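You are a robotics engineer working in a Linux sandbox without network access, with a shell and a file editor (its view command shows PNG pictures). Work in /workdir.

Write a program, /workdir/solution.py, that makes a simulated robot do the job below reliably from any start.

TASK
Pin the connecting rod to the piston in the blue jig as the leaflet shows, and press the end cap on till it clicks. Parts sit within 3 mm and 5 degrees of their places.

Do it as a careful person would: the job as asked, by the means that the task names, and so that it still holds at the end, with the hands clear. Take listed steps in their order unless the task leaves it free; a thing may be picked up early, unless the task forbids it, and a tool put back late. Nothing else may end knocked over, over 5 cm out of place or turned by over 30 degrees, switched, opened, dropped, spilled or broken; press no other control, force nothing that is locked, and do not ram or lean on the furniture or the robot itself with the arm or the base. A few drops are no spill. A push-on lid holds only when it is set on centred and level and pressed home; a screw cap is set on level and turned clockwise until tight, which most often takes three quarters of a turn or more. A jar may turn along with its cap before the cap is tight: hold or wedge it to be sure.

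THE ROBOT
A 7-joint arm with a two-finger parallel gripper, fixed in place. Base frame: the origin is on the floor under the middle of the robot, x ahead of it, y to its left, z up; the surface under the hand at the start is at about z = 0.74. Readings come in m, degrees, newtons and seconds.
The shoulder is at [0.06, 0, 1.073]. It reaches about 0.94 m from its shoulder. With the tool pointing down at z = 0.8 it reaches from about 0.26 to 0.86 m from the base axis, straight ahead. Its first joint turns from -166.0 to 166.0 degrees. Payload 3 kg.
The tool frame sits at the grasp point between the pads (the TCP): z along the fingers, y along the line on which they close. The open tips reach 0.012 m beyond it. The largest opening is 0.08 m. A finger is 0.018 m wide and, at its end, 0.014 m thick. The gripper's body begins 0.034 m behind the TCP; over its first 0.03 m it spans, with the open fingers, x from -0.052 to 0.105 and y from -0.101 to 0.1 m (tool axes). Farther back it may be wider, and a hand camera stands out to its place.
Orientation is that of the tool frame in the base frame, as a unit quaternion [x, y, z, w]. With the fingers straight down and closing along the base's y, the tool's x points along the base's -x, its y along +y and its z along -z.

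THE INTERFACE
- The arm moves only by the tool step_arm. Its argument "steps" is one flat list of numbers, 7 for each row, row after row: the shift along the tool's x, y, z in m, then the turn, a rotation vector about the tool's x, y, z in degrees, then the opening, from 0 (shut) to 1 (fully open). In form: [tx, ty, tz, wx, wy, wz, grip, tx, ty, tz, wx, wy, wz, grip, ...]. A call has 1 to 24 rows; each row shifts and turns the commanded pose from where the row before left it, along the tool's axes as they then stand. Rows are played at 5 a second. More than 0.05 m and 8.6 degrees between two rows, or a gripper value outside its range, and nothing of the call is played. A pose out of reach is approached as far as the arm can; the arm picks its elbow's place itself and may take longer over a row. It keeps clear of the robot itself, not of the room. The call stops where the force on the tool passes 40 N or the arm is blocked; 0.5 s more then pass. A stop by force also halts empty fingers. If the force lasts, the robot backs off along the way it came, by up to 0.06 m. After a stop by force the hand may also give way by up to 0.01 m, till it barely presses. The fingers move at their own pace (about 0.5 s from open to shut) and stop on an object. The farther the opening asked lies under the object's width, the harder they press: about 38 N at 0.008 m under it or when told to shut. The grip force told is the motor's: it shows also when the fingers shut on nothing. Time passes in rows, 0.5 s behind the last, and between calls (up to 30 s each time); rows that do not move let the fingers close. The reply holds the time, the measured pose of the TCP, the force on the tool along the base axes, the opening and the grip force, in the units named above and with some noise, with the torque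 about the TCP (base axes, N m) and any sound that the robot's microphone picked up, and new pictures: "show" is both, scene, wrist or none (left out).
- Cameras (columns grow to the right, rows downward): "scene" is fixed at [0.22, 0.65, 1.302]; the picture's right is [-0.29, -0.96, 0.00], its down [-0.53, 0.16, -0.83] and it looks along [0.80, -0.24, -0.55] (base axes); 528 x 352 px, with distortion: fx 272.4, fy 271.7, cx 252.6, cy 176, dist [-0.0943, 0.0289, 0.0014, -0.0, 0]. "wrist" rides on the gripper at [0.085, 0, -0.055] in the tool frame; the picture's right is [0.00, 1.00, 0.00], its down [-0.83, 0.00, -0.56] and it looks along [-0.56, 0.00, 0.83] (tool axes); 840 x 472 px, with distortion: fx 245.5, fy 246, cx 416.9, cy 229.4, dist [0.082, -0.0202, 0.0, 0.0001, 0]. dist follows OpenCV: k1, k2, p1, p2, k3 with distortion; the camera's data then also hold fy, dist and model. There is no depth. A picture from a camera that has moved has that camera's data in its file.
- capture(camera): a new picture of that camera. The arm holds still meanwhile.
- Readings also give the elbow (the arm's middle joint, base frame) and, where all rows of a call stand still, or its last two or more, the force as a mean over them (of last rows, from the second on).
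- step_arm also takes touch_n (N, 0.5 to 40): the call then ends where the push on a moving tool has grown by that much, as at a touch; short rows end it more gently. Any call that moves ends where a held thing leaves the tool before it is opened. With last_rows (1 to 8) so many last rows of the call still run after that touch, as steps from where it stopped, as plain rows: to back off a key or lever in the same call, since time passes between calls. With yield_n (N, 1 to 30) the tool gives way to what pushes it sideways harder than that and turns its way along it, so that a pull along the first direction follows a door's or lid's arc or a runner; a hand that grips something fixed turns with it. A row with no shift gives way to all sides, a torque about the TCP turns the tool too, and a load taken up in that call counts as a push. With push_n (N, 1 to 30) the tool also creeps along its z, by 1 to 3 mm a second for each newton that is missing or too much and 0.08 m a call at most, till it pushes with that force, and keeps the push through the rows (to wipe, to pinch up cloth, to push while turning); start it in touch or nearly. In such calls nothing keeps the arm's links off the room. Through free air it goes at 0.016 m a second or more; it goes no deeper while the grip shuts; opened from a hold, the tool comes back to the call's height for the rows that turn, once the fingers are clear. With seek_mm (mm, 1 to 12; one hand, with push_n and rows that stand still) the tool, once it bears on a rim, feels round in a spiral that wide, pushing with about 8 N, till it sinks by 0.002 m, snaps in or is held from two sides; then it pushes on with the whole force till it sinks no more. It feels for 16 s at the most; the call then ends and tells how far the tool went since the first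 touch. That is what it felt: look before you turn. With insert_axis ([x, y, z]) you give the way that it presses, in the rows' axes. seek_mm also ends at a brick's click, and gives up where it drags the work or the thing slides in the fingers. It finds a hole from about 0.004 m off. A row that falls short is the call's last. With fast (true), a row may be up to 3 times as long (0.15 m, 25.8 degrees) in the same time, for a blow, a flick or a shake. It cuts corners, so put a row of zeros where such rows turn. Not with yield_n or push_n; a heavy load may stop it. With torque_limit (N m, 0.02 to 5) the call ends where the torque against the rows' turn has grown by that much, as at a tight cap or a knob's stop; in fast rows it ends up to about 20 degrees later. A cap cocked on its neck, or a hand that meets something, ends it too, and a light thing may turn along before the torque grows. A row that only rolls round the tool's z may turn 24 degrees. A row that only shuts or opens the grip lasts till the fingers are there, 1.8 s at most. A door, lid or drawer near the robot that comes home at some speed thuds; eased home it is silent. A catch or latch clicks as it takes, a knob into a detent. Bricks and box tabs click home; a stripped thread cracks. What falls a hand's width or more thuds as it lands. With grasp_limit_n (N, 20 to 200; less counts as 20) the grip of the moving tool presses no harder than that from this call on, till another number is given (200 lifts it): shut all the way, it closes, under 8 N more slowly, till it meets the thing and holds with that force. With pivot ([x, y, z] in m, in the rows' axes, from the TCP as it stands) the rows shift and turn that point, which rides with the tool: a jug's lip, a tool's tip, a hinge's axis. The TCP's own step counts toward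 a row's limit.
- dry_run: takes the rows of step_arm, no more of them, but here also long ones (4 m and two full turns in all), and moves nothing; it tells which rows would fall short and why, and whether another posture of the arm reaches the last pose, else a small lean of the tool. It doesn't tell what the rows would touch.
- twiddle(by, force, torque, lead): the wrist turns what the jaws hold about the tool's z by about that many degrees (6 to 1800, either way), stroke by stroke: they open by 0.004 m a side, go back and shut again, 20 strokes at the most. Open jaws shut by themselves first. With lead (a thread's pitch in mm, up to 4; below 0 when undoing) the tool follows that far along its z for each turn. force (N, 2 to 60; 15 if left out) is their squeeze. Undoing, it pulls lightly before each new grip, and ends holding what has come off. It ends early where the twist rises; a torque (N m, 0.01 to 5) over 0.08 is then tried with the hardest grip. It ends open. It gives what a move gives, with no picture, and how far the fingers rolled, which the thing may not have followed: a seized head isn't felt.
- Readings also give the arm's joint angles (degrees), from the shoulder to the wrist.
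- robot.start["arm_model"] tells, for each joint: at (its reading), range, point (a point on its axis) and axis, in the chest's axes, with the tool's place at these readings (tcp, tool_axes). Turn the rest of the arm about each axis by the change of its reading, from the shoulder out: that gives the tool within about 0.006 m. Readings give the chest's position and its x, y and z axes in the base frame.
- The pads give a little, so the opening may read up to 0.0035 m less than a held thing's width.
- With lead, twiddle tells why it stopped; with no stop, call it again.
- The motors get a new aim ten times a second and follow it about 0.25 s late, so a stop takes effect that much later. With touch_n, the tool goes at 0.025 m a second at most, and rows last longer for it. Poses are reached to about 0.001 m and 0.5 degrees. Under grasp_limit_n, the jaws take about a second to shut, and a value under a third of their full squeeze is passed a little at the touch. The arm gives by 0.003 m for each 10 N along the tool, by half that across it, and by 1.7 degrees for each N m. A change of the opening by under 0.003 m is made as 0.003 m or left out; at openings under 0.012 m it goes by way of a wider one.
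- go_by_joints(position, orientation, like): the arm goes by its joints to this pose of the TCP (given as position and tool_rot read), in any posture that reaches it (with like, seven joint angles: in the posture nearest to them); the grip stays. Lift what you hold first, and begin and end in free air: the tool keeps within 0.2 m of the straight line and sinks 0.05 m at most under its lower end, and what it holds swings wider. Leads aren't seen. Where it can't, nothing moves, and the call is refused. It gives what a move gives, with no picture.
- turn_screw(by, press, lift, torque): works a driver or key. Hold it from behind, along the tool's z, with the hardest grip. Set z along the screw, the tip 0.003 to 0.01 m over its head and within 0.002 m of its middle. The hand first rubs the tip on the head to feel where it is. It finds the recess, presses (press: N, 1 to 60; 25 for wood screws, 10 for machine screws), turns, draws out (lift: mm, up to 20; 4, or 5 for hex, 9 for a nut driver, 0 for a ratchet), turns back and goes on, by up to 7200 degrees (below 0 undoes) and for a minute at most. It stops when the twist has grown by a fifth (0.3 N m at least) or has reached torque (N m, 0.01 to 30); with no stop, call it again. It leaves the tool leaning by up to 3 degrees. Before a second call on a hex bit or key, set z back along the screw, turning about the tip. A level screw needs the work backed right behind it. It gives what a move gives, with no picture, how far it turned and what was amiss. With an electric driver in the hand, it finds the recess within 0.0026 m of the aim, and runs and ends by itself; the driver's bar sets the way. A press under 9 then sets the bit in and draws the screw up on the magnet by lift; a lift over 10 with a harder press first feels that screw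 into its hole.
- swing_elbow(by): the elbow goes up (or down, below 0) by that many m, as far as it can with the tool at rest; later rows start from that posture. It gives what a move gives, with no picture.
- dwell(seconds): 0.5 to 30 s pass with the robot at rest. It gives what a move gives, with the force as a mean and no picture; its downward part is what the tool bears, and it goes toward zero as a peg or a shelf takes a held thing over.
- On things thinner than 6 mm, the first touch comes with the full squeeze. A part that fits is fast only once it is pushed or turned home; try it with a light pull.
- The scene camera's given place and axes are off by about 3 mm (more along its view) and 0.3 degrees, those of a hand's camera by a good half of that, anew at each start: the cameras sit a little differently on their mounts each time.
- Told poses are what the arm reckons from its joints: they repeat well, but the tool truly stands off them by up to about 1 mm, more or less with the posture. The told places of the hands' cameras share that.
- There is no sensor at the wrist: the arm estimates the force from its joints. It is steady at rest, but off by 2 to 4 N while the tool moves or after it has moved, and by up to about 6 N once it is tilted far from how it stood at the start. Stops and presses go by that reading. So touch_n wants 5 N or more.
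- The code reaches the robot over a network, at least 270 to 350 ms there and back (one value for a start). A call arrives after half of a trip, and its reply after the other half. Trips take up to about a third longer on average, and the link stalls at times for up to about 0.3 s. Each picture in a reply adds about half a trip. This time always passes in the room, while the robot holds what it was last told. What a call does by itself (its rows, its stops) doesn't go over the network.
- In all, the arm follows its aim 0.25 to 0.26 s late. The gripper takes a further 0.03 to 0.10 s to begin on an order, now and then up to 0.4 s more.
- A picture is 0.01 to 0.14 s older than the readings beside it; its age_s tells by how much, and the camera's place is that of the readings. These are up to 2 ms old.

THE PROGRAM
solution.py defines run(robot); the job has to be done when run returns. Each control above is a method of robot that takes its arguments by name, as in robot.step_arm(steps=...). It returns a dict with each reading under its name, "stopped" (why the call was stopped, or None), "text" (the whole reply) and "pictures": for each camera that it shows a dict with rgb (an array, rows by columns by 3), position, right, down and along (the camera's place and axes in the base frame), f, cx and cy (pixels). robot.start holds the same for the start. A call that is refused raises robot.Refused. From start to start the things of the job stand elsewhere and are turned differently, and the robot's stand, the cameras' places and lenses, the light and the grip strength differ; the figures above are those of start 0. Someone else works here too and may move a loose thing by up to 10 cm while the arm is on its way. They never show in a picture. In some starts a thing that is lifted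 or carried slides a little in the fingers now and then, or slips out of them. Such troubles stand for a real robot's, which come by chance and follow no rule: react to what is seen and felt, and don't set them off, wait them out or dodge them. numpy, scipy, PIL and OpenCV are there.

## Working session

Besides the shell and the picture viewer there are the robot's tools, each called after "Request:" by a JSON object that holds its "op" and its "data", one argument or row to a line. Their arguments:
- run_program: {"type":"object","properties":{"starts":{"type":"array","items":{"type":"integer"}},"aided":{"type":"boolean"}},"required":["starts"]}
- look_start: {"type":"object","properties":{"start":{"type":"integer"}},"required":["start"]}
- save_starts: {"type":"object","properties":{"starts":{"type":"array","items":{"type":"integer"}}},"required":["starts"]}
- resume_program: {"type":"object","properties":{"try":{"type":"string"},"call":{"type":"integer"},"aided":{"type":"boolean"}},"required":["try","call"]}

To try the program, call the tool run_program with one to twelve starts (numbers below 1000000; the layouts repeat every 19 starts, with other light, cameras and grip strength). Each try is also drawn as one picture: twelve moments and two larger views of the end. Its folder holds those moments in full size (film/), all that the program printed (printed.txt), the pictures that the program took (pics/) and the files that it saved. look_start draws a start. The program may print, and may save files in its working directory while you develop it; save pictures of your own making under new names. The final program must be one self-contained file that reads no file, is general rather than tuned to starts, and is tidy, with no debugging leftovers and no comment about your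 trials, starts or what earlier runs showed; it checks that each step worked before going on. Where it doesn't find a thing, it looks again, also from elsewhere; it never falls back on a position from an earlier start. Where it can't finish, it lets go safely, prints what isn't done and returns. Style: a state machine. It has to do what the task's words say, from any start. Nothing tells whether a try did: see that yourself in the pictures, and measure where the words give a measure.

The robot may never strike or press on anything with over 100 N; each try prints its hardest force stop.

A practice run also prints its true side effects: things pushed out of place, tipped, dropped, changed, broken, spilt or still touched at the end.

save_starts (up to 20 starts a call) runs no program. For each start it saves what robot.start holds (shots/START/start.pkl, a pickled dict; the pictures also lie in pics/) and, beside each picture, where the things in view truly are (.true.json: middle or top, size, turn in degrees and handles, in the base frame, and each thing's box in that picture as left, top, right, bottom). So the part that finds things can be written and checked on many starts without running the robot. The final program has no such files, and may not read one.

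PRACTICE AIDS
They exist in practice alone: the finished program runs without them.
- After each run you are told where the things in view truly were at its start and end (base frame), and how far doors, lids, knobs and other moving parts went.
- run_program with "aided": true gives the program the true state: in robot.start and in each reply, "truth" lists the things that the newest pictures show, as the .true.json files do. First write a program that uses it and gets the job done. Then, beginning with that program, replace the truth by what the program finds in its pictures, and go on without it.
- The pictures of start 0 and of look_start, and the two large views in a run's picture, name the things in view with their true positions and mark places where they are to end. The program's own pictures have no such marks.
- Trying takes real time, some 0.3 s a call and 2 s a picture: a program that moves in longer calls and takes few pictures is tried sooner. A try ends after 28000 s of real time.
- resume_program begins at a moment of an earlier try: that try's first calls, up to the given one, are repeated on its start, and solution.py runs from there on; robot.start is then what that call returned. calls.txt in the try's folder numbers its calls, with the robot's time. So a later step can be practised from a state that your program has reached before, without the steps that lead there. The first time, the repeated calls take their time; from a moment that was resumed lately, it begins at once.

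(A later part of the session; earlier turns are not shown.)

```bash
cd /workdir && cat src/40_motion.py
```

```text
# ---------------------------------------------------------------- moving

FULL_OPENING = 0.08
DOWN = np.diag([-1.0, 1.0, -1.0, 1.0])
UPPER_ARM, FOREARM, FOREARM_KINK, WRIST_OFFSET, HAND_LENGTH = 0.327, 0.393, 0.212, 0.088, 0.207


class Trouble(Exception):
    """A step did not go as planned."""


def tool_pose(position, yaw, lean=0.0):
    """Fingers down, the camera looking toward yaw; a lean swings the fingers that way."""
    return pose(position) @ turn(Z, yaw) @ turn(Y, -lean) @ DOWN


def camera_pose(eye, yaw, lean=0.0):
    return tool_pose(eye, yaw, lean) @ pose(-CAMERA_IN_TOOL[:3, 3])


def tool_yaw(tool):
    return heading(-(swing(tool[:3, 2], -Z) @ tool)[:3, 0])


def tool_lean(tool):
    return angle_between(tool[:3, 2], -Z)


class Arm:
    """The robot, driven by poses. It keeps track of the commanded pose, from which rows count.

    Position readings are shifted so that they agree with the place given for the hand camera.
    """

    def __init__(self, robot):
        self.robot, self.reading = robot, robot.start
        self.offset = View(robot.start['pictures']['wrist']).tool[:3, 3] - robot.start['position']
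        self.aim, self.opening = self.tool, min(self.width, FULL_OPENING)
        self.shoulder = np.add(robot.start['chest position'], robot.start['arm_model']['point'][1])
        self.mount = np.eye(4)
        self.sounds = []

    @property
    def tool(self):
        return pose(self.reading['position'] + self.offset, Rotation.from_quat(self.reading['tool_rot']).as_matrix())

    @property
    def width(self):
        return self.reading['grip_width']

    def bearing(self, point):
        return heading(point - self.shoulder)

    def wrist_turn(self, tool):
        """Degrees by which the last joint stands off the middle of its range, roughly."""
        return wrap(tool_yaw(tool) - self.bearing(tool[:3, 3]) - 45)

    def posture(self, tool):
        """With the elbow up: the share of the full reach, how far the hand bends inward, and the last joint's turn."""
        down, outward = tool[:3, 2], level(tool[:3, 3] - self.shoulder)
        offset = unit(outward - down * (outward @ down))
        for _ in range(2):
            wrist = tool[:3, 3] - HAND_LENGTH * down - WRIST_OFFSET * offset - self.shoulder
            span, outward = np.linalg.norm(wrist), level(wrist)
            corner = np.arccos(min(1.0, (FOREARM ** 2 + span ** 2 - UPPER_ARM ** 2) / (2 * FOREARM * span)))
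            slope = np.arcsin(wrist[2] / span) - corner - FOREARM_KINK
            bend = slope - np.arctan2(down[2], down @ outward)
            slope += max(0.0, 0.3 - bend)
            forearm = np.cos(slope) * outward + np.sin(slope) * Z
            offset = unit(forearm - down * (forearm @ down))
        last = np.degrees(np.arctan2(-offset @ tool[:3, 1], -offset @ tool[:3, 0])) - 45
        return span / (UPPER_ARM + FOREARM), np.degrees(bend), wrap(last, self.wrist_turn(tool))

    def can_reach(self, tool, slack=0.0):
        stretch, bend, last = self.posture(tool)
        return (0.36 - 0.04 * slack < stretch < 0.972 + 0.015 * slack and bend > -18 - 10 * slack
                and max(abs(last), abs(self.wrist_turn(tool))) < 162 + 15 * slack)

    def strain(self, tool):
        """A cost for poses near the ends of the arm's range."""
        stretch, bend, last = self.posture(tool)
        return 600 * max(0.0, stretch - 0.93) + max(0.0, 5 - bend) + max(0.0, abs(last) - 140)

    def rehearse(self, stations):
        """Asks the robot whether it could pass through the stations."""
        poses = [self.aim]
        for station in stations:
            poses += self.between(poses[-1], station, 0.5, 75)
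        try:
            return 'would fall short' not in self.robot.dry_run(steps=self.rows(poses[1:]))
        except self.robot.Refused:
            return True

    def between(self, start, end, step=0.04, step_degrees=7.5):
        """Poses along a straight line, turning the way that the last joint has room for."""
        leans = [rotation_vector(swing(-Z, tool[:3, 2])) for tool in (start, end)]
        yaws = [self.wrist_turn(tool) + self.bearing(tool[:3, 3]) + 45 for tool in (start, end)]
        if gap(start, end) < 0.1 and abs(wrap(yaws[1] - yaws[0])) < 12:
            yaws[1] = wrap(yaws[1], yaws[0])
        degrees = abs(yaws[1] - yaws[0]) + np.degrees(np.linalg.norm(leans[1] - leans[0]))
        count = int(np.ceil(max(gap(start, end) / step, degrees / step_degrees, 0.5)))
        return [twist(np.r_[start[:3, 3] + t * (end - start)[:3, 3], leans[0] + t * (leans[1] - leans[0])])
                @ turn(Z, yaws[0] + t * (yaws[1] - yaws[0])) @ DOWN for t in np.arange(1, count + 1) / count]

    def path(self, stations, step=0.04):
        """Poses through the stations, with a pause at each so that no corner is cut."""
        poses = [self.aim]
        for station in stations:
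            poses += self.between(poses[-1], station, step) + [station]
        return poses[1:]

    def rows(self, poses):
        changes = [inverse(a) @ b for a, b in zip([self.aim] + poses, poses)]
        return [float(number) for change in changes
                for number in (*change[:3, 3], *np.degrees(rotation_vector(change)), self.opening / FULL_OPENING)]

    def play(self, poses, **options):
        """Runs through the poses; tells whether the robot got to the end without a stop."""
        for first in range(0, len(poses), 24):
            chunk, start = poses[first:first + 24], self.aim
            self.reading = self.robot.step_arm(steps=self.rows(chunk), **options)
            self.sounds.append(str(self.reading.get('heard')))
            self.aim = chunk[-1]
            if self.reading['stopped']:
                line = unit((chunk[-1] - start)[:3, 3])
                self.aim = moved(self.aim, line * (line @ (self.tool - self.aim)[:3, 3]))
                if 'touch_n' not in options or gap(self.aim, self.tool) > 3 * MM:
                    self.aim = self.tool
                return False
            if gap(self.aim, self.tool) > 0.02 or turn_gap(self.aim, self.tool) > 5:
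                self.aim = self.tool
                return False
        return True

    def follow(self, stations, step=0.04):
        if not self.play(self.path(stations, step)):
            raise Trouble(f"a move was cut short ({self.reading['stopped'] or 'out of reach'})")
        drift = (self.tool - self.aim)[:3, 3]
        self.aim = moved(self.aim, drift - np.clip(drift, -0.6 * MM, 0.6 * MM))

    def feel(self, shift, touch_n=7.0, step=3 * MM):
        """Moves along a line till it touches something; tells whether it did."""
        return not self.play(self.between(self.aim, moved(self.aim, shift), step), touch_n=touch_n)

    def descend(self, goal):
        """Comes down to a pose in two stretches, the second making up for the first; tells whether it got there."""
        return not any(self.feel((raised(goal, height_mm) - self.tool)[:3, 3], 8, 4 * MM) for height_mm in (8, 0))

    def seek_hole(self, push_n, radius_mm):
        """Feels round for a hole under the held thing and pushes it in."""
        self.reading = self.robot.step_arm(steps=self.rows([self.aim] * 3), push_n=push_n, seek_mm=radius_mm,
                                           insert_axis=[float(part) for part in -self.aim[2, :3]])
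        self.aim = self.tool

    def grip(self, opening):
        self.opening = float(np.clip(opening, 0, FULL_OPENING))
        self.play([self.aim] * 3)

    def look(self):
        view = View(self.robot.capture(camera='wrist')['pictures']['wrist'], self.width)
        view.camera = view.told @ self.mount
        self.offset = (self.offset + view.tool[:3, 3] - self.reading['position']) / 2
        return view


class Bench:
    """Where everything is known to stand, and what a move would touch."""

    def __init__(self, height):
        self.height = height
        self.places = {}
        self.facing = None

    def others(self, *skip):
        return [(SHAPES[name], place) for name, place in self.places.items() if name not in skip]

    def below(self, point):
        return np.r_[point[:2], self.height]

    def apart(self, points, *skip):
        """The distance from each point to the nearest thing."""
        return np.min([shape.distance(apply(inverse(place), points)) for shape, place in self.others(*skip)], axis=0)

    def support(self, point, radius, skip):
        """The point under a ball that is lowered onto the things over a point, or onto the bench."""
        column = self.below(point) + np.arange(0, 0.08, MM)[:, None] * Z
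        return column[np.flatnonzero(self.apart(column + radius * Z, skip, 'leaflet') < radius).max(initial=0)]

    def headroom(self, shape, frame):
        return apply(frame, shape.vertices)[:, 2].min() - self.height

    def room(self, shape, frame, skip=(), berth=7 * MM):
        """The least gap between a shape and the bench or the things on it; the leaflet gets a wider berth."""
        least = min(0.03, self.headroom(shape, frame))
        for name, place in self.places.items():
            if name not in skip and least > -5 * MM:
                relative, other = inverse(place) @ frame, SHAPES[name]
                apart = min(other.nearest(apply(relative, shape.probes)),
                            shape.nearest(apply(inverse(relative), other.probes)))
                least = min(least, apart - (berth if name == 'leaflet' and apart < 0.03 else 0))
        return least

    def hand_room(self, tool, opening, skip=(), slack=0.0):
        return self.room(gripper_shape(round(opening / MM)), tool, skip, (7 - 4 * slack) * MM)


class Hand:
    """Moves of the gripper, and of what it holds, that keep clear of the things on the bench."""

    def __init__(self, arm, bench):
        self.arm, self.bench = arm, bench
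        self.load, self.hold = None, None

    def room(self, tool):
        least = self.bench.hand_room(tool, self.arm.width)
        return min(least, self.bench.room(SHAPES[self.load], tool @ self.hold)) if self.load else least

    def routes(self, goal):
        """Ways to a goal, low ones first: straight, or drawn back toward the robot, where there is room to turn."""
        def station(tool, back=0.0):
            return moved(tool, max(0.0, self.bench.height + height - tool[2, 3]) * Z - back * self.bench.facing[:3, 0])

        start = self.arm.aim
        yield [goal]
        for height in (0.05, 0.075, 0.1, 0.13, 0.17):
            ways = [[]] + [[station(start, back)] for back in (0.05, 0.1)] + [[station(goal, 0.07)]]
            for back in (0.05, 0.15):
                hub = apply(self.bench.facing, (-back, 0, height))
                near, far = (station(tool, max(0.0, (tool[:3, 3] - hub) @ self.bench.facing[:3, 0]))
                             for tool in (start, goal))
                ways += [[near, far], [near, pose(hub, start[:3, :3]), pose(hub, goal[:3, :3]), far]]
            for way in ways:
                yield [station(start), *way, station(goal), goal]

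    def route(self, goal):
        """The first route that keeps its distance, except close to its two ends."""
        ends = [(end, self.room(end) - 0.7 * MM) for end in (self.arm.aim, goal)]

        def clear(tool, margin):
            needed = min([margin] + [room + 0.15 * max(0.0, gap(tool, end) - 0.04) for end, room in ends])
            return (self.arm.can_reach(tool, 1) or gap(tool, self.arm.aim) < 0.05) and self.room(tool) >= needed

        for margin in (12 * MM, 4 * MM):
            for way in self.routes(goal):
                stations = [tool for tool, before in zip(way, [self.arm.aim] + way) if not np.allclose(tool, before)]
                if all(clear(tool, margin) for tool in self.arm.path(stations, 0.015)):
                    return stations or [goal]
        return None

    def travel(self, goal):
        stations = self.route(goal)
        if stations is None:
            raise Trouble('there is no free way')
        self.arm.follow(stations, 0.025 if self.load else 0.04)

    def untwist(self):
        """Brings the elbow back over the shoulder if it has swung aside; the camera is calibrated for that posture."""
        elbow, tool = self.arm.reading['elbow'] - self.arm.shoulder, self.arm.tool[:3, 3] - self.arm.shoulder
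        if abs(np.cross(level(tool), elbow)[2]) > 0.12 or abs(self.arm.reading['joint angles'][2]) > 70:
            spot = apply(self.bench.facing, (-0.1, 0, 0.28))
            bearing = self.arm.bearing(spot)
            hub = tool_pose(spot, bearing)
            self.travel(hub)
            self.arm.reading = self.arm.robot.go_by_joints(
                position=spot.tolist(), orientation=Rotation.from_matrix(hub[:3, :3]).as_quat().tolist(),
                like=[float(bearing), 0, 0, 135, 0, 45, 0])
            self.arm.aim = self.arm.tool

    def look_from(self, tools, margin=8 * MM):
        """A picture from the first of these poses that the hand can take; None if it can take none."""
        for tool in tools:
            if self.arm.can_reach(tool) and self.room(tool) > margin and self.route(tool):
                self.travel(tool)
                return self.arm.look()
        return None

    def look_round(self, point):
        """Two close pictures of a point, from either side."""
        self.untwist()
        views = []
        for side in (-0.035, 0.035):
            views.append(self.look_from(
                camera_pose(point + apply(turn(Z, yaw), (-back, side, height)), yaw, lean)
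                for back, height, lean in ((0.045, 0.115, 0), (0.08, 0.125, 0), (0.11, 0.125, 10), (0.15, 0.13, 20))
                for yaw in self.arm.bearing(point) + np.array([0, 30, -30, 60, -60])))
        return [view for view in views if view]

    def look_along(self, point, sight):
        """A picture of a point from a place that is given from the point."""
        return self.look_from(
            (camera_pose(point + sight, heading(-sight) + yaw, angle_between(sight, Z) - CAMERA_LEAN + lean)
             for yaw in (0, 30, -30) for lean in (0, 14, -14)), 5 * MM)

    def look_into(self, mouth):
        """Close pictures into a hole whose axis is the z of a frame, one after another."""
        point = mouth[:3, 3]
        for distance, slant in itertools.product((0.062, 0.08), (25, 38, 50)):
            sights = [distance * (mouth @ turn(Z, around) @ turn(Y, slant))[:3, 2] for around in range(0, 360, 45)]
            for sight in sorted(sights, key=lambda sight: abs(wrap(heading(-sight) - self.arm.bearing(point) - 20))):
                view = self.look_along(point, sight) if angle_between(sight, Z) < 62 else None
                if view:
                    yield view
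```

```bash
cd /workdir && cat src/30_vision.py
```

```text
# ---------------------------------------------------------------- pictures

GAMMA = 2.2
CAMERA_LEAN = 34.22
CAMERA_IN_TOOL = shift_mm(85, 0, -55) @ turn(Y, -CAMERA_LEAN) @ turn(Z, 90)


def ramp(values, low, high):
    return np.clip((values - low) / (high - low), 0, 1)


def as_bytes(shares):
    return np.array([np.uint8(255.5 * np.minimum(share, 1)) for share in shares])


class View:
    """One picture and its camera; for the hand camera also the tool's pose and the gripper's opening."""

    def __init__(self, picture, opening=None):
        u, _, vt = np.linalg.svd(np.c_[picture['right'], picture['down'], picture['along']])
        self.told = pose(picture['position'], u @ vt)
        self.camera = self.told
        self.tool, self.opening = self.told @ inverse(CAMERA_IN_TOOL), opening
        self.focal = np.array([picture['f'], picture.get('fy', picture['f'])])
        self.centre = np.array([picture['cx'], picture['cy']])
        self.lens = np.array(picture.get('dist', np.zeros(5)), float)
        self.rgb = np.asarray(picture['rgb'], np.uint8)
        self.size = np.array(self.rgb.shape[1::-1])
        self.tones = np.float32(((self.rgb + 0.3 * np.median(self.rgb)) / 255) ** GAMMA)
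        self.edges = {}
        self.open = np.ones(self.rgb.shape[:2], np.float32)
        if opening is not None:
            self.open *= 1 - self.cover(gripper_outline(round(opening / MM)), self.tool, 5)

    @property
    def eye(self):
        return self.camera[:3, 3]

    def project(self, points, camera=None):
        """Pixels of points in the base frame; those outside the lens's field go off the picture."""
        camera = self.camera if camera is None else camera
        local = (points - camera[:3, 3]) @ camera[:3, :3]
        depth = np.maximum(local[..., 2], 1e-4)
        x, y = local[..., 0] / depth, local[..., 1] / depth
        r = x * x + y * y
        k1, k2, p1, p2, k3 = self.lens
        gain = np.where(r < 3.8, 1 + r * (k1 + r * (k2 + r * k3)), 1.0)
        bent = np.stack([x * gain + 2 * p1 * x * y + p2 * (r + 2 * x * x),
                         y * gain + p1 * (r + 2 * y * y) + 2 * p2 * x * y], axis=-1)
        return np.clip(bent * self.focal + self.centre, -3000, 3000)

    @staticmethod
    def read(image, pixels):
        flat = pixels.reshape(-1, 2).astype(np.float32)
        padded = np.pad(flat, ((0, -len(flat) % 1000), (0, 0))).reshape(-1, 1000, 2)
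        values = cv2.remap(image, padded, None, cv2.INTER_LINEAR).reshape(-1, *image.shape[2:])
        return values[:len(flat)].reshape(pixels.shape[:-1] + image.shape[2:])

    def colour(self, pixels, which):
        return self.read(self.colours[which], pixels) / np.float32(255)

    def colours(self):
        """For each colour, how far each pixel is of it. The green of the bench serves as the white balance."""
        red, green, blue = np.log(cv2.GaussianBlur(np.float32(self.rgb), (0, 0), 0.7) + 6).transpose(2, 0, 1)
        bench = (green - red > 0.12) & (green - blue > 0.03) & (self.open > 0)
        bench |= bench.sum() < 500
        warm, yellow, light = (tone - np.median(tone[bench]) for tone in (red - green, green - blue, green))
        is_blue = ramp(-yellow, 0.25, 0.4) * ramp(-warm, -0.25, -0.12)
        is_brass = ramp(yellow, 0.22, 0.42) * ramp(warm, 0.2, 0.3)
        foreign = ramp(warm, 0.09, 0.19)
        return as_bytes([(1 - foreign) * ramp(yellow, -0.3, -0.18), is_blue, is_brass,
                         ramp(warm, 0.24, 0.33) * ramp(-light, -0.6, -0.3) * (1 - is_brass),
                         foreign * (1 - is_brass) * (1 - is_blue), foreign * (1 - is_blue) * ramp(-yellow, 0.065, 0.1),
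                         ramp(light, 0.1, 0.5)])

    def outlines(self, which):
        """This view with nothing but one colour to tell things apart."""
        plain = copy.copy(self)
        plain.tones = np.dstack([1 + self.colours[which] / np.float32(255)] * 3)
        return plain

    def light(self):
        return np.log(cv2.GaussianBlur(self.rgb.mean(axis=2), (0, 0), 0.6) + 6)

    def edge_maps(self, spread_px):
        """Nearness to an edge, for each of eight directions across it."""
        if spread_px not in self.edges:
            self.edges[spread_px] = as_bytes(self._edge_maps(spread_px))
        return self.edges[spread_px]

    def _edge_maps(self, spread_px):
        tones = cv2.GaussianBlur(self.tones, (0, 0), 0.8)
        level = GAMMA * cv2.GaussianBlur(tones, (0, 0), 2).mean(axis=2)
        dx, dy = (cv2.Sobel(tones, cv2.CV_32F, *order) / (8 * level[..., None]) for order in ((1, 0), (0, 1)))
        xx, xy, yy = (dx * dx).sum(axis=2), (dx * dy).sum(axis=2), (dy * dy).sum(axis=2)
        strength, direction = ramp(np.sqrt(xx + yy), 0.015, 0.06), np.arctan2(2 * xy, xx - yy)
        return np.array([cv2.GaussianBlur(np.float32(strength * ramp(np.cos(direction - k * np.pi / 4), 0.4, 0.85)),
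                                          (0, 0), spread_px) for k in range(8)]) * max(1.0, 0.6 * spread_px)

    def cover(self, shape, frame, grow_px=0):
        """The mask of a shape's outline in the picture."""
        mask = np.zeros(self.rgb.shape[:2], np.uint8)
        for hull in shape.hulls:
            corners = apply(frame, hull.points[hull.simplices])
            steps = np.linspace(0, 1, 8 if len(corners) < 40 else 1, endpoint=False)[:, None, None, None]
            points = (corners + steps * (np.roll(corners, 1, axis=1) - corners)).reshape(-1, 3)
            points = points[(points - self.eye) @ self.camera[:3, 2] > 5 * MM]
            if len(points) > 2:
                cv2.fillConvexPoly(mask, cv2.convexHull(self.project(points).round().astype(np.int32)), 1)
        return cv2.dilate(mask, np.ones((2 * grow_px + 1,) * 2, np.uint8)).astype(np.float32)


class Match:
    """The edge points of a shape that a view shows, each with the picture's edge nearest to it."""

    def __init__(self, view, shape, frame, reach_px, others=()):
        eye = apply(inverse(frame), view.eye)
        index = np.flatnonzero(shape.facing(eye))
        self.expected = shape.lengths[index].sum()
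        index = index[~shape.hides(shape.points[index], eye)]
        points = apply(frame, shape.points[index])
        pixels = view.project(points)
        keep = (view.read(view.open, pixels) > 0.99) & np.all((pixels > 5) & (pixels < view.size - 6), axis=1)
        for other, place in others:
            back = inverse(place)
            keep[keep] = ~other.hides(apply(back, points[keep]), apply(back, view.eye))
        index, points, pixels = index[keep], points[keep], pixels[keep]
        along = view.project(points + 0.1 * MM * shape.tangents[index] @ frame[:3, :3].T) - pixels
        self.view, self.points = view, shape.points[index]
        self.lengths = np.linalg.norm(along, axis=1) * shape.lengths[index] / (0.1 * MM)
        along = unit(along)
        self.normals = along[:, ::-1] * (1, -1)
        self.offsets, self.strengths = self._search(view, pixels, along, reach_px)
        self.targets = pixels + self.offsets[:, None] * self.normals

    def _search(self, view, pixels, along, reach_px):
        if not len(pixels):
            return np.zeros(0), np.zeros(0)
        step = 0.5
        offsets = np.arange(-reach_px - 3 * step, reach_px + 3.5 * step, step)
        line = pixels[:, None] + offsets[:, None] * self.normals[:, None]
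        profile = sum(view.read(view.tones, line + side * along[:, None]) for side in (-1.2, 0, 1.2)) / 3
        slope = np.linalg.norm(profile[:, 4:] + profile[:, 3:-1] - profile[:, 1:-3] - profile[:, :-4], axis=2) / 3
        slope /= GAMMA * np.linalg.norm(profile, axis=2).mean(axis=1, keepdims=True) / np.sqrt(3) + 1e-6
        before, middle, after, offsets = slope[:, :-2], slope[:, 1:-1], slope[:, 2:], offsets[3:-3]
        merit = np.minimum(middle, 0.1 + 0.2 * middle) * np.exp(-(offsets / reach_px) ** 2)
        merit *= (middle >= before) & (middle > after)
        pick = np.arange(len(pixels)), merit.argmax(axis=1)
        a, b, c = before[pick], middle[pick], after[pick]
        fine = np.clip(0.5 * (a - c) / np.minimum(a - 2 * b + c, -1e-6), -0.5, 0.5)
        return offsets[pick[1]] + step * fine, np.clip((b - 0.012) / 0.04, 0, 1) * (merit[pick] > 0)

    def errors(self, frame, camera=None):
        return ((self.view.project(apply(frame, self.points), camera) - self.targets) * self.normals).sum(axis=1)

    @property
    def weights(self):
        return self.strengths * np.minimum(self.lengths, 6.0) / 6.0


def robust_solve(errors, weights, start, usual, scale_px, rounds=3):
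    """A Gauss-Newton step toward the values that make the errors least; usual holds their likely sizes."""
    now = errors(start)
    slopes = np.array([(errors(start + 1e-5 * axis) - now) / 1e-5 for axis in np.eye(len(start))]).T * usual
    change = np.zeros(len(start))
    for _ in range(rounds):
        trust = weights / (1 + ((now + slopes @ change) / scale_px) ** 2) ** 2
        change = -np.linalg.solve(slopes.T * trust @ slopes + np.eye(len(start)) * scale_px ** 2,
                                  slopes.T @ (trust * now) + scale_px ** 2 * start / usual)
    return start + change * usual


def agreement(matches):
    """The share of the visible edges that the pictures confirm."""
    confirmed = sum((m.lengths * m.strengths * np.exp(-(m.offsets / 1.0) ** 2)).sum() for m in matches)
    return confirmed / (sum(m.lengths.sum() for m in matches) + 10.0)


def freedom(shifts_mm, turns_degrees):
    """How far a pose may be off, along and about three axes."""
    return np.r_[np.broadcast_to(shifts_mm, 3) * MM, np.radians(np.broadcast_to(turns_degrees, 3))]


FREE = freedom(15, 20)
RESTING = freedom((15, 15, 0.1), (0.01, 0.01, 20))
SQUARE = freedom((10, 10, 1), (0.5, 0.5, 20))


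def fit(views, shape, frame, usual=FREE, reaches=(6, 4, 3, 2, 1.5), others=(), axes=np.eye(4)):
    """Draws a pose onto the edges in the views; also tells how well they agree with it."""
    pivot = pose(frame[:3, 3], axes[:3, :3])
    relative, change = inverse(pivot) @ frame, np.zeros(6)
    for reach in reaches:
        matches = [Match(view, shape, frame, reach, others) for view in views]
        change = robust_solve(lambda v: np.concatenate([m.errors(pivot @ twist(v) @ relative) for m in matches]),
                              np.concatenate([m.weights for m in matches]), change, usual, reach / 2)
        frame = pivot @ twist(change) @ relative
    return frame, agreement([Match(view, shape, frame, 2.0, others) for view in views])


def best_fit(views, shape, frames, **options):
    return max((fit(views, shape, frame, **options) for frame in frames), key=lambda result: result[1])


def calibrate(views, jig):
    """The jig's pose and the error of the hand camera's mounting, from views all round the jig."""
    starts = [jig @ shift_mm(x, y) for x in (-6, 0, 6) for y in (-6, 0, 6)]
    seen = [best_fit([view], JIG, starts, usual=freedom(4, 0.3))[0] for view in views]
    change = np.zeros(12)
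    for reach, scale in ((2, 10), (2, 3), (2, 1), (1.5, 0.75)):
        matches = [Match(view, JIG, place, reach) for view, place in zip(views, seen)]
        change = robust_solve(
            lambda v: np.concatenate([m.errors(jig @ twist(v[:6]), m.view.told @ twist(v[6:])) for m in matches]),
            np.concatenate([m.weights for m in matches]), change, np.r_[FREE, freedom(3, 0.3)], scale)
        for view in views:
            view.camera = view.told @ twist(change[6:])
        seen = [jig @ twist(change[:6])] * len(views)
    return seen[0], twist(change[6:]), agreement(matches)
```

```bash
cd /workdir && cat src/35_find.py
```

```text
# ---------------------------------------------------------------- finding things

GREEN, BLUE, BRASS, BROWN, METAL, STEEL, BRIGHT = range(7)


def grid(frame, half_x, half_y, cell):
    xs, ys = np.meshgrid(np.arange(-half_x, half_x, cell), np.arange(-half_y, half_y, cell))
    return apply(frame, np.dstack([xs, ys, np.zeros_like(xs)]))


def jig_candidates(views, bench_z):
    """Poses of blue plates with a pale middle that lie on green, the likeliest first."""
    cell = 5 * MM
    points = grid(pose((0, 0, bench_z + 12 * MM)), 1.05, 1.05, cell)
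    maps = []
    for view in views:
        pixels = view.project(points)
        blue, green, bright, metal = (view.colour(pixels, which) * view.read(view.open, pixels)
                                      for which in (BLUE, GREEN, BRIGHT, METAL))
        maps.append([blue, green, bright * metal])
    scores, yaws = [], range(0, 180, 6)
    for yaw in yaws:
        u, v, _ = np.abs(grid(turn(Z, -yaw), 32.5 * cell, 32.5 * cell, cell) / MM).transpose(2, 0, 1)
        plate, middle, round_it = (u < 117) & (v < 50), (u < 95) & (v < 25), (u < 145) & (v < 80)
        kernels = [np.float32(k / k.sum()) for k in (plate & ~middle, round_it & ~plate, middle)]
        scores.append(sum(np.prod([cv2.filter2D(m, -1, k) for m, k in zip(trio, kernels)], axis=0) for trio in maps))
    scores = np.array(scores)
    return [pose(points[at] - 12 * MM * Z) @ turn(Z, yaws[scores[:, at[0], at[1]].argmax()])
            for at in peaks(scores.max(axis=0), 0.08, 20, 3)]


def peaks(scores, least, apart, count):
    scores, found = scores.astype(np.float32), []
    while len(found) < count and scores.max() > least:
        row, column = np.unravel_index(scores.argmax(), scores.shape)
        found.append((row, column))
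        cv2.circle(scores, (int(column), int(row)), apart, 0.0, -1)
    return found


def fit_jig(views, rough):
    starts = [rough @ shift_mm(x, y) @ turn(Z, yaw) for yaw in (0, 180) for x in (-8, 8) for y in (-6, 6)]
    return best_fit(views, JIG, starts, usual=RESTING, reaches=(14, 10, 7, 5, 3, 2))


def find_leaflet(views, facing):
    """The leaflet stands behind the jig: pale inside its lower edge, with bench green round it."""
    ys, slope = np.linspace(-195, 195, 14), np.array([134, 0, 264]) / 296
    inside = [d * slope + (0, y, 0) for y in ys for d in (5, 20)]
    inside += [d * slope + (0, y, 0) for y in (-205, 205, -190, 190) for d in (15, 40, 65, 90)]
    outside = [(-d, y, 0) for y in ys for d in (8, 25)]
    outside += [(-10, y, 0) for y in (-230, 230)] + [d * slope + (0, y, 0) for y in (-222, 222) for d in (5, 20, 35)]
    points = np.array(inside + outside) * MM
    wanted = np.r_[np.zeros(len(inside)), np.ones(len(outside))]

    def best(frames):
        placed = np.array([apply(frame, points) for frame in frames])
        score = 0
        for view in views:
            pixels = view.project(placed)
            right = 1 - 2 * np.abs(view.colour(pixels, GREEN) - wanted)
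            score = score + np.c_[(right * view.read(view.open, pixels)).sum(1), view.read(view.open, pixels).sum(1)]
        merit = score[:, 0] / (score[:, 1] + 40)
        return frames[merit.argmax()], merit.max()

    frame, _ = best([facing @ shift_mm(x, y) @ turn(Z, yaw)
                     for x in range(80, 400, 12) for y in range(-400, 400, 20) for yaw in range(-24, 25, 4)])
    return best([frame @ shift_mm(x, y) @ turn(Z, yaw)
                 for x in range(-16, 17, 2) for y in range(-30, 31, 3) for yaw in range(-4, 5)])


def resting(shape, attitude):
    """The attitude raised so that the shape just touches the plane z = 0."""
    return moved(attitude, -apply(attitude, shape.vertices)[:, 2].min() * Z)


def rests(shape, attitudes, yaws):
    return [turn(Z, yaw) @ resting(shape, attitude) for attitude in attitudes for yaw in yaws]


UPRIGHT = np.eye(4)
PISTON_LYING = turn(Y, -9.7)
ALL_ROUND, HALF_ROUND = range(0, 360, 12), range(0, 180, 12)
RESTS = {
    'piston': rests(PISTON, [PISTON_LYING, turn(Y, -28), turn(Y, 12), turn(Y, 28)]
                    + [turn(X, roll) for roll in (40, 65, 90, 115, 140)], ALL_ROUND)
    + rests(PISTON, [turn(Y, 90), turn(Y, -90)], HALF_ROUND),
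    'rod': rests(ROD, [shift_mm(-x) for x in (0, 29, 58, 88)] + [turn(Y, 5.5) @ turn(X, 90)], range(0, 360, 6)),
    'pin': rests(PIN, [UPRIGHT], [0]) + rests(PIN, [turn(Y, 90)], HALF_ROUND),
    'cap': rests(CAP, [UPRIGHT, turn(Y, 180)], [0]) + rests(CAP, [turn(Y, 49), turn(Y, 90)], range(0, 360, 20)),
}
ASKEW = {
    'piston': [turn(Z, yaw) @ shift_mm(z=27) @ turn(Y, pitch) @ turn(X, roll) @ shift_mm(-5)
               for yaw in range(0, 360, 15) for pitch in range(-45, 46, 15) for roll in range(0, 180, 20)],
    'rod': [turn(Z, yaw) @ shift_mm(z=8) @ turn(Y, pitch) @ shift_mm(-x)
            for yaw in range(0, 360, 8) for x, pitch in ((0, 20), (0, -20), (44, 18), (44, -18), (88, -20))]
    + [turn(Z, yaw) @ shift_mm(z=19) @ turn(Y, pitch) @ turn(X, roll)
       for yaw in range(0, 360, 8) for pitch in (-22, -8, 5, 16, 28) for roll in (45, 90, 135)],
    'pin': rests(PIN, [turn(Y, 65), turn(Y, 35)], range(0, 360, 20)),
    'cap': rests(CAP, [turn(Y, 25), turn(Y, 150)], range(0, 360, 30)),
}
COLOUR = {'piston': METAL, 'rod': BROWN, 'pin': METAL, 'cap': BRASS}
USUAL_COLOUR_SHARE = {'piston': 0.8, 'rod': 0.5, 'pin': 0.25, 'cap': 0.7}
SPAN = {'piston': 0.015, 'rod': 0.015, 'pin': 0.006, 'cap': 0.006}
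BLOBS_MM = {'piston': [(24, 26)], 'rod': [(20, 14)], 'pin': [(7, 34), (7, 10)], 'cap': [(8, 8), (8, 36)]}
JIG_FITTINGS = Shape([corners / MM for corners in JIG.corners[1:]]
                     + [turned([(6, 12), (6, 13)], x, y, 12) for x in (-106.6, 106.6) for y in (-39, 39)],
                     spacing_mm=50)


def spots(views, name, bench, area, count=4):
    """Places on the bench where the views show an unexplained blob of the part's colour and size."""
    cell, found = 2 * MM, []
    masks = []
    for view in views:
        mask = view.open.copy()
        for other, place in bench.places.items():
            if other != name and (name != 'cap' or other in ('leaflet', 'rod')):
                mask *= 1 - view.cover(JIG_FITTINGS if other == 'jig' else SHAPES[other], place, 2)
        masks.append(mask)
    for radius, height in BLOBS_MM[name]:
        points = grid(moved(area[0], height * MM * Z), *area[1:], cell)
        colour, seen = 0, 0
        for view, mask in zip(views, masks):
            pixels = view.project(points)
            weight = view.read(mask, pixels) * np.minimum(1, (0.4 / np.linalg.norm(points - view.eye, axis=2)) ** 4)
            colour, seen = colour + weight * view.colour(pixels, COLOUR[name]), seen + weight
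        half = round(1.8 * radius * MM / cell)
        reach = np.linalg.norm(grid(UPRIGHT, half + 0.5, half + 0.5, 1.0)[..., :2] + 0.5, axis=2) * cell / MM / radius
        inside, around = (cv2.filter2D(colour, -1, kernel / kernel.sum())
                          / (cv2.filter2D(seen, -1, kernel / kernel.sum()) + 0.15)
                          for kernel in (reach < 1, (reach > 1.3) & (reach < 1.8)))
        scores = inside - around
        found += [(scores[at], points[at] - height * MM * Z) for at in peaks(scores, 0.12, 2 * half, count)]
    return [point for _, point in sorted(found, key=lambda item: -item[0])[:count]]


def guesses(views, name, spot, span, attitudes):
    """The ways of lying near a spot, each with how well its edges and colour suit the views; the best first."""
    shape = SHAPES[name]
    step = 3 * MM if name in ('piston', 'rod') else 2 * MM
    shifts = grid(UPRIGHT, span + step / 2, span + step / 2, step).reshape(-1, 3)
    middles = [corners.mean(axis=0) for corners in shape.corners]
    inner = np.vstack([0.8 * c[::1 + len(c) // 14] + 0.2 * m for c, m in zip(shape.corners, middles)])
    ranked = []
    for rest in attitudes:
        frame, edges, length, colour, seen = moved(rest, spot), 0, 0, 0, 0
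        for view in views:
            eye = apply(inverse(frame), view.eye)
            index = np.flatnonzero(shape.facing(eye))[::2]
            index = index[~shape.hides(shape.points[index], eye)]
            points = apply(frame, shape.points[index])
            pixels = view.project(points)
            along = view.project(points + shape.lengths[index, None] * shape.tangents[index] @ frame[:3, :3].T) - pixels
            bins = np.round(np.arctan2(along[:, 0], -along[:, 1]) * 8 / np.pi).astype(int) % 8
            slide = (view.project(frame[:3, 3] + shifts) - view.project(frame[:3, 3]))[:, None]
            u, v = np.clip(pixels + slide, 0, view.size - 1).round().astype(int).transpose(2, 0, 1)
            weight = np.linalg.norm(along, axis=1) * view.read(view.open, pixels + slide)
            spread = max(1, round(0.45 * step * view.focal[0] / np.linalg.norm(view.eye - spot)))
            edges = edges + (view.edge_maps(spread)[bins, v, u] / 255 * weight).sum(axis=1)
            length = length + weight.sum(axis=1)
            pixels = view.project(apply(frame, inner)) + slide
            colour = colour + (view.colour(pixels, COLOUR[name]) * view.read(view.open, pixels)).sum(axis=1)
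            seen = seen + view.read(view.open, pixels).sum(axis=1)
        standing_pin = name == 'pin' and abs(rest[2, 2]) > 0.9
        score = edges / (length + 20) + 0.5 * (0.6 if standing_pin else colour / (seen + 3))
        ranked.append((score.max(), moved(frame, shifts[score.argmax()])))
    return sorted(ranked, key=lambda item: -item[0])


def best_views(views, point, count):
    """The nearest views that show a point."""
    def shows(view):
        around = point + 0.012 * np.array([X, -X, Y, -Y, Z, -Z])
        return view.read(view.open, view.project(around)).mean() > 0.6

    return sorted(filter(shows, views), key=lambda view: np.linalg.norm(view.eye - point))[:count]


def colour_shares(views, name, place):
    """The shares of a part's colour inside its outline and just outside it."""
    totals = np.zeros((2, 2))
    for view in views:
        inside = view.cover(SHAPES[name], place)
        around = cv2.dilate(inside, np.ones((9, 9), np.uint8)) - inside
        totals += [(cv2.sumElems(mask * view.colours[COLOUR[name]])[0] / 255, cv2.sumElems(mask)[0])
                   for mask in (inside * view.open, around * view.open)]
    return totals[:, 0] / (totals[:, 1] + 1)


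NEAR_MISSES = {
    'piston': [shift_mm(x) for x in (-4, 4)] + [turn(X, roll) for roll in range(18, 180, 18)]
    + [turn(axis, degrees) for axis in (Y, Z) for degrees in (-8, 8)],
    'rod': [shift_mm(x, 0, z) for x, z in ((-4, 0), (4, 0), (0, -3), (0, 3))]
    + [turn(Y, -6), turn(Y, 6), turn(X, -12), turn(X, 12)],
    'pin': [shift_mm(y=-2), shift_mm(y=2), shift_mm(z=-3), shift_mm(z=3), turn(X, -8), turn(X, 8)],
    'cap': [shift_mm(z=-2), shift_mm(z=2)],
}
Sighting = collections.namedtuple('Sighting', 'place quality score merit')


def sight(views, name, start, usual, bench):
    """Fits a part. Its score ranks rival poses; its merit tells how far the part is there at all.

    The highlights on a fallen pin pass for edges, so its outline by colour is fitted as well.
    """
    outlines = [view.outlines(METAL) for view in views if name == 'pin' and abs(start[2, 2]) < 0.9]
    place, quality = fit(views + outlines, SHAPES[name], start, usual, others=bench.others(name))
    inside, around = colour_shares(views, name, place)
    hollow = ('piston',) if name == 'rod' else ()
    sunk_mm = max(0.0, -1 - bench.room(SHAPES[name], place, (name, *hollow), berth=0) / MM)
    merit = (quality + 0.5 * max(0.0, inside - around - 0.5)) * min(1.0, inside / USUAL_COLOUR_SHARE[name])
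    return Sighting(place, quality, quality + 0.6 * (inside - around) - 0.03 * sunk_mm, merit * (sunk_mm < 4))


def polish(views, name, frames, bench):
    """The best fit from these poses, and from the poses that are easily taken for it."""
    def sighting(start):
        square = name in ('pin', 'cap') and not 0.05 < abs(start[2, 2]) < 0.99
        return sight(views, name, start, SQUARE if square else FREE, bench)

    def best_of(starts):
        return max(map(sighting, starts), key=lambda item: item.score)

    best = best_of(frames)
    for _ in range(3):
        other = best_of([best.place @ miss for miss in NEAR_MISSES[name]])
        if other.score < best.score + 0.02:
            break
        best = other
    if name == 'cap':
        # A cap on its head has an upright cap's outline and the stem's edges besides.
        best = max(best, sighting(best.place @ shift_mm(z=4.3) @ turn(X, 180)),
                   key=lambda item: item.quality * (1.25 if item.place[2, 2] < -0.7 else 1))
    return best


def recognise(views, name, spot, span, bench):
    """The best matches for a part that rests near a spot, or leans on something there."""
    views = best_views(views, spot + 0.02 * Z, 3)
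    crowded = bench.apart(spot[None], name)[0] < np.abs(SHAPES[name].vertices).max() + span
    return [polish(views, name, [frame for _, frame in guesses(views, name, spot, span, attitudes)[:6]], bench)
            for attitudes in [RESTS[name], ASKEW[name]][:1 + crowded] if views]


def perch(name, point, bench):
    """Where a part would come to rest under a point."""
    return bench.support(point, BLOBS_MM[name][0][0] * MM, name)


def recognise_again(views, name, expected, bench):
    """Sightings of a part at and round the pose in which it is expected."""
    found = [polish(views, name, [expected], bench)] if views else []
    for spot in np.unique([bench.below(expected[:3, 3]), perch(name, expected[:3, 3], bench)], axis=0):
        found += recognise(views, name, spot, 0.012, bench)
    return found


def recognise_perched(views, name, bench):
    """The best matches for a part that has fallen onto the jig or the nest."""
    span, radius = SPAN[name] + 2 * MM, BLOBS_MM[name][0][0] * MM
    ball = radius * (Z + 0.55 * np.array(box(*[(-1, 0, 1)] * 3)))
    colour, count = {'piston': (STEEL, 2), 'rod': (BROWN, 12), 'pin': (METAL, 200), 'cap': (BRASS, 6)}[name]

    def tint(spot):
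        near = best_views(views, spot + radius * Z, 4)
        return sum(view.colour(view.project(spot + ball), colour).mean() for view in near) / (len(near) + 0.5)

    points = [point for fixture in ('jig', 'nest') for point in grid(
        bench.places[fixture], *SHAPES[fixture].high[:2] + span / 2, min(2 * span, 0.016)).reshape(-1, 3)]
    ranked, attitudes = [], RESTS[name] + ASKEW[name]
    for spot in sorted((perch(name, point, bench) for point in points), key=tint)[-count:]:
        near = best_views(views, spot + radius * Z, 3)
        if tint(spot) > 0.15:
            ranked += [(*guess, near) for guess in guesses(near, name, spot, span, attitudes)[:max(2, 24 // count)]]
    clear = (item for item in sorted(ranked, key=lambda item: -item[0])
             if bench.room(SHAPES[name], item[1], (name, 'piston'), berth=0) > -10 * MM)
    return [polish(near, name, [frame], bench) for _, frame, near in itertools.islice(clear, 12)]


def leads(views, name, bench, fallen=False):
    """Poses at which the views seem to show a part, the likeliest first."""
    sightings = recognise_perched(views, name, bench) if fallen else []
    for spot in spots(views, name, bench, (bench.facing, 0.4, 0.55)):
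        sightings += recognise(views, name, spot, SPAN[name], bench)
    found = sorted((item for item in sightings if item.merit > 0.25), key=lambda item: -item.merit)
    return [item.place for rank, item in enumerate(found) if item.merit > 0.7 * found[0].merit
            and all(gap(item.place, other.place) > 0.015 for other in found[:rank])]


def measure_held(view, name, holds):
    """The pose of a part in the hand, given its earlier ones. It counts as slid only if the picture shows that."""
    shape, tool = SHAPES[name], view.tool
    twisting, depth_mm = (2.0, 2.5) if name in ('piston', 'rod') else (0.5, 0.6)
    still, quality = best_fit([view], shape, [tool @ hold for hold in holds], axes=tool,
                              usual=freedom((0.7, 0.4, 0.5), (twisting, 2, twisting)))
    starts = [raised(tool @ turn(Y, pitch) @ holds[-1], -drop)
              for pitch in (0, -10, 10, -22, 22) for drop in (0, 2.5, 5, 8)]
    starts += [tool @ shift_mm(x) @ holds[-1] for x in (-3, 3)]
    slid, rival = best_fit([view], shape, starts, axes=tool @ turn(Y, -52),
                           usual=freedom((2.5, 0.4, depth_mm), (twisting, 8, twisting)))
    apart_px = np.linalg.norm(np.subtract(*(view.project(apply(place, shape.probes)) for place in (slid, still))), axis=1)
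    if rival > max(quality + 0.1, 0.5) and apart_px.mean() > 2:
        return inverse(tool) @ slid, rival
    return inverse(tool) @ still, quality


def rim_steps(view, frame, radius_mm):
    """The step in brightness outward across a circle, from -1 to 1, for each small shift and all round it."""
    shifts = grid(UPRIGHT, 0.95 * MM, 0.95 * MM, 0.15 * MM).reshape(-1, 1, 3)
    inner, outer = (view.read(view.light, view.project(apply(frame, shifts + np.c_[ring, np.zeros(len(ring))] * MM)))
                    for ring in (circle(radius_mm - 0.3, 36), circle(radius_mm + 0.3, 36)))
    return np.clip((outer - inner) / 0.2, -1, 1)


def circlip_sign(view, piston):
    """Above 0 if the mouth on the piston's z side shows the circlip's two rims, below 0 if the open chamfer's."""
    def rim(radius_mm, height_mm):
        return np.abs(rim_steps(view, piston @ shift_mm(z=height_mm), radius_mm)).mean(axis=1)

    circlip = rim(7.2, 20.6) + rim(5.7, 20.5) - rim(6.45, 20.5) - rim(8.25, 21.1)
    chamfer = rim(7.2, 19.9) + rim(8.25, 21.1) - rim(6.2, 20.5) - rim(9.2, 21.1)
    return circlip.max() - chamfer.max()


def pin_end(views, piston):
    """The height in mm over the piston's axis at which the pin's dark hole shows best, and how well."""
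    def merit(height_mm):
        frame = piston @ shift_mm(z=height_mm)
        return np.mean([rim_steps(view, frame, 3.9).mean(axis=1) for view in views], axis=0).max()

    heights = np.arange(12, 54, 0.5)
    merits = np.array([merit(height) for height in heights])
    return heights[merits > merits.max() - 0.03].mean(), merits.max()
```

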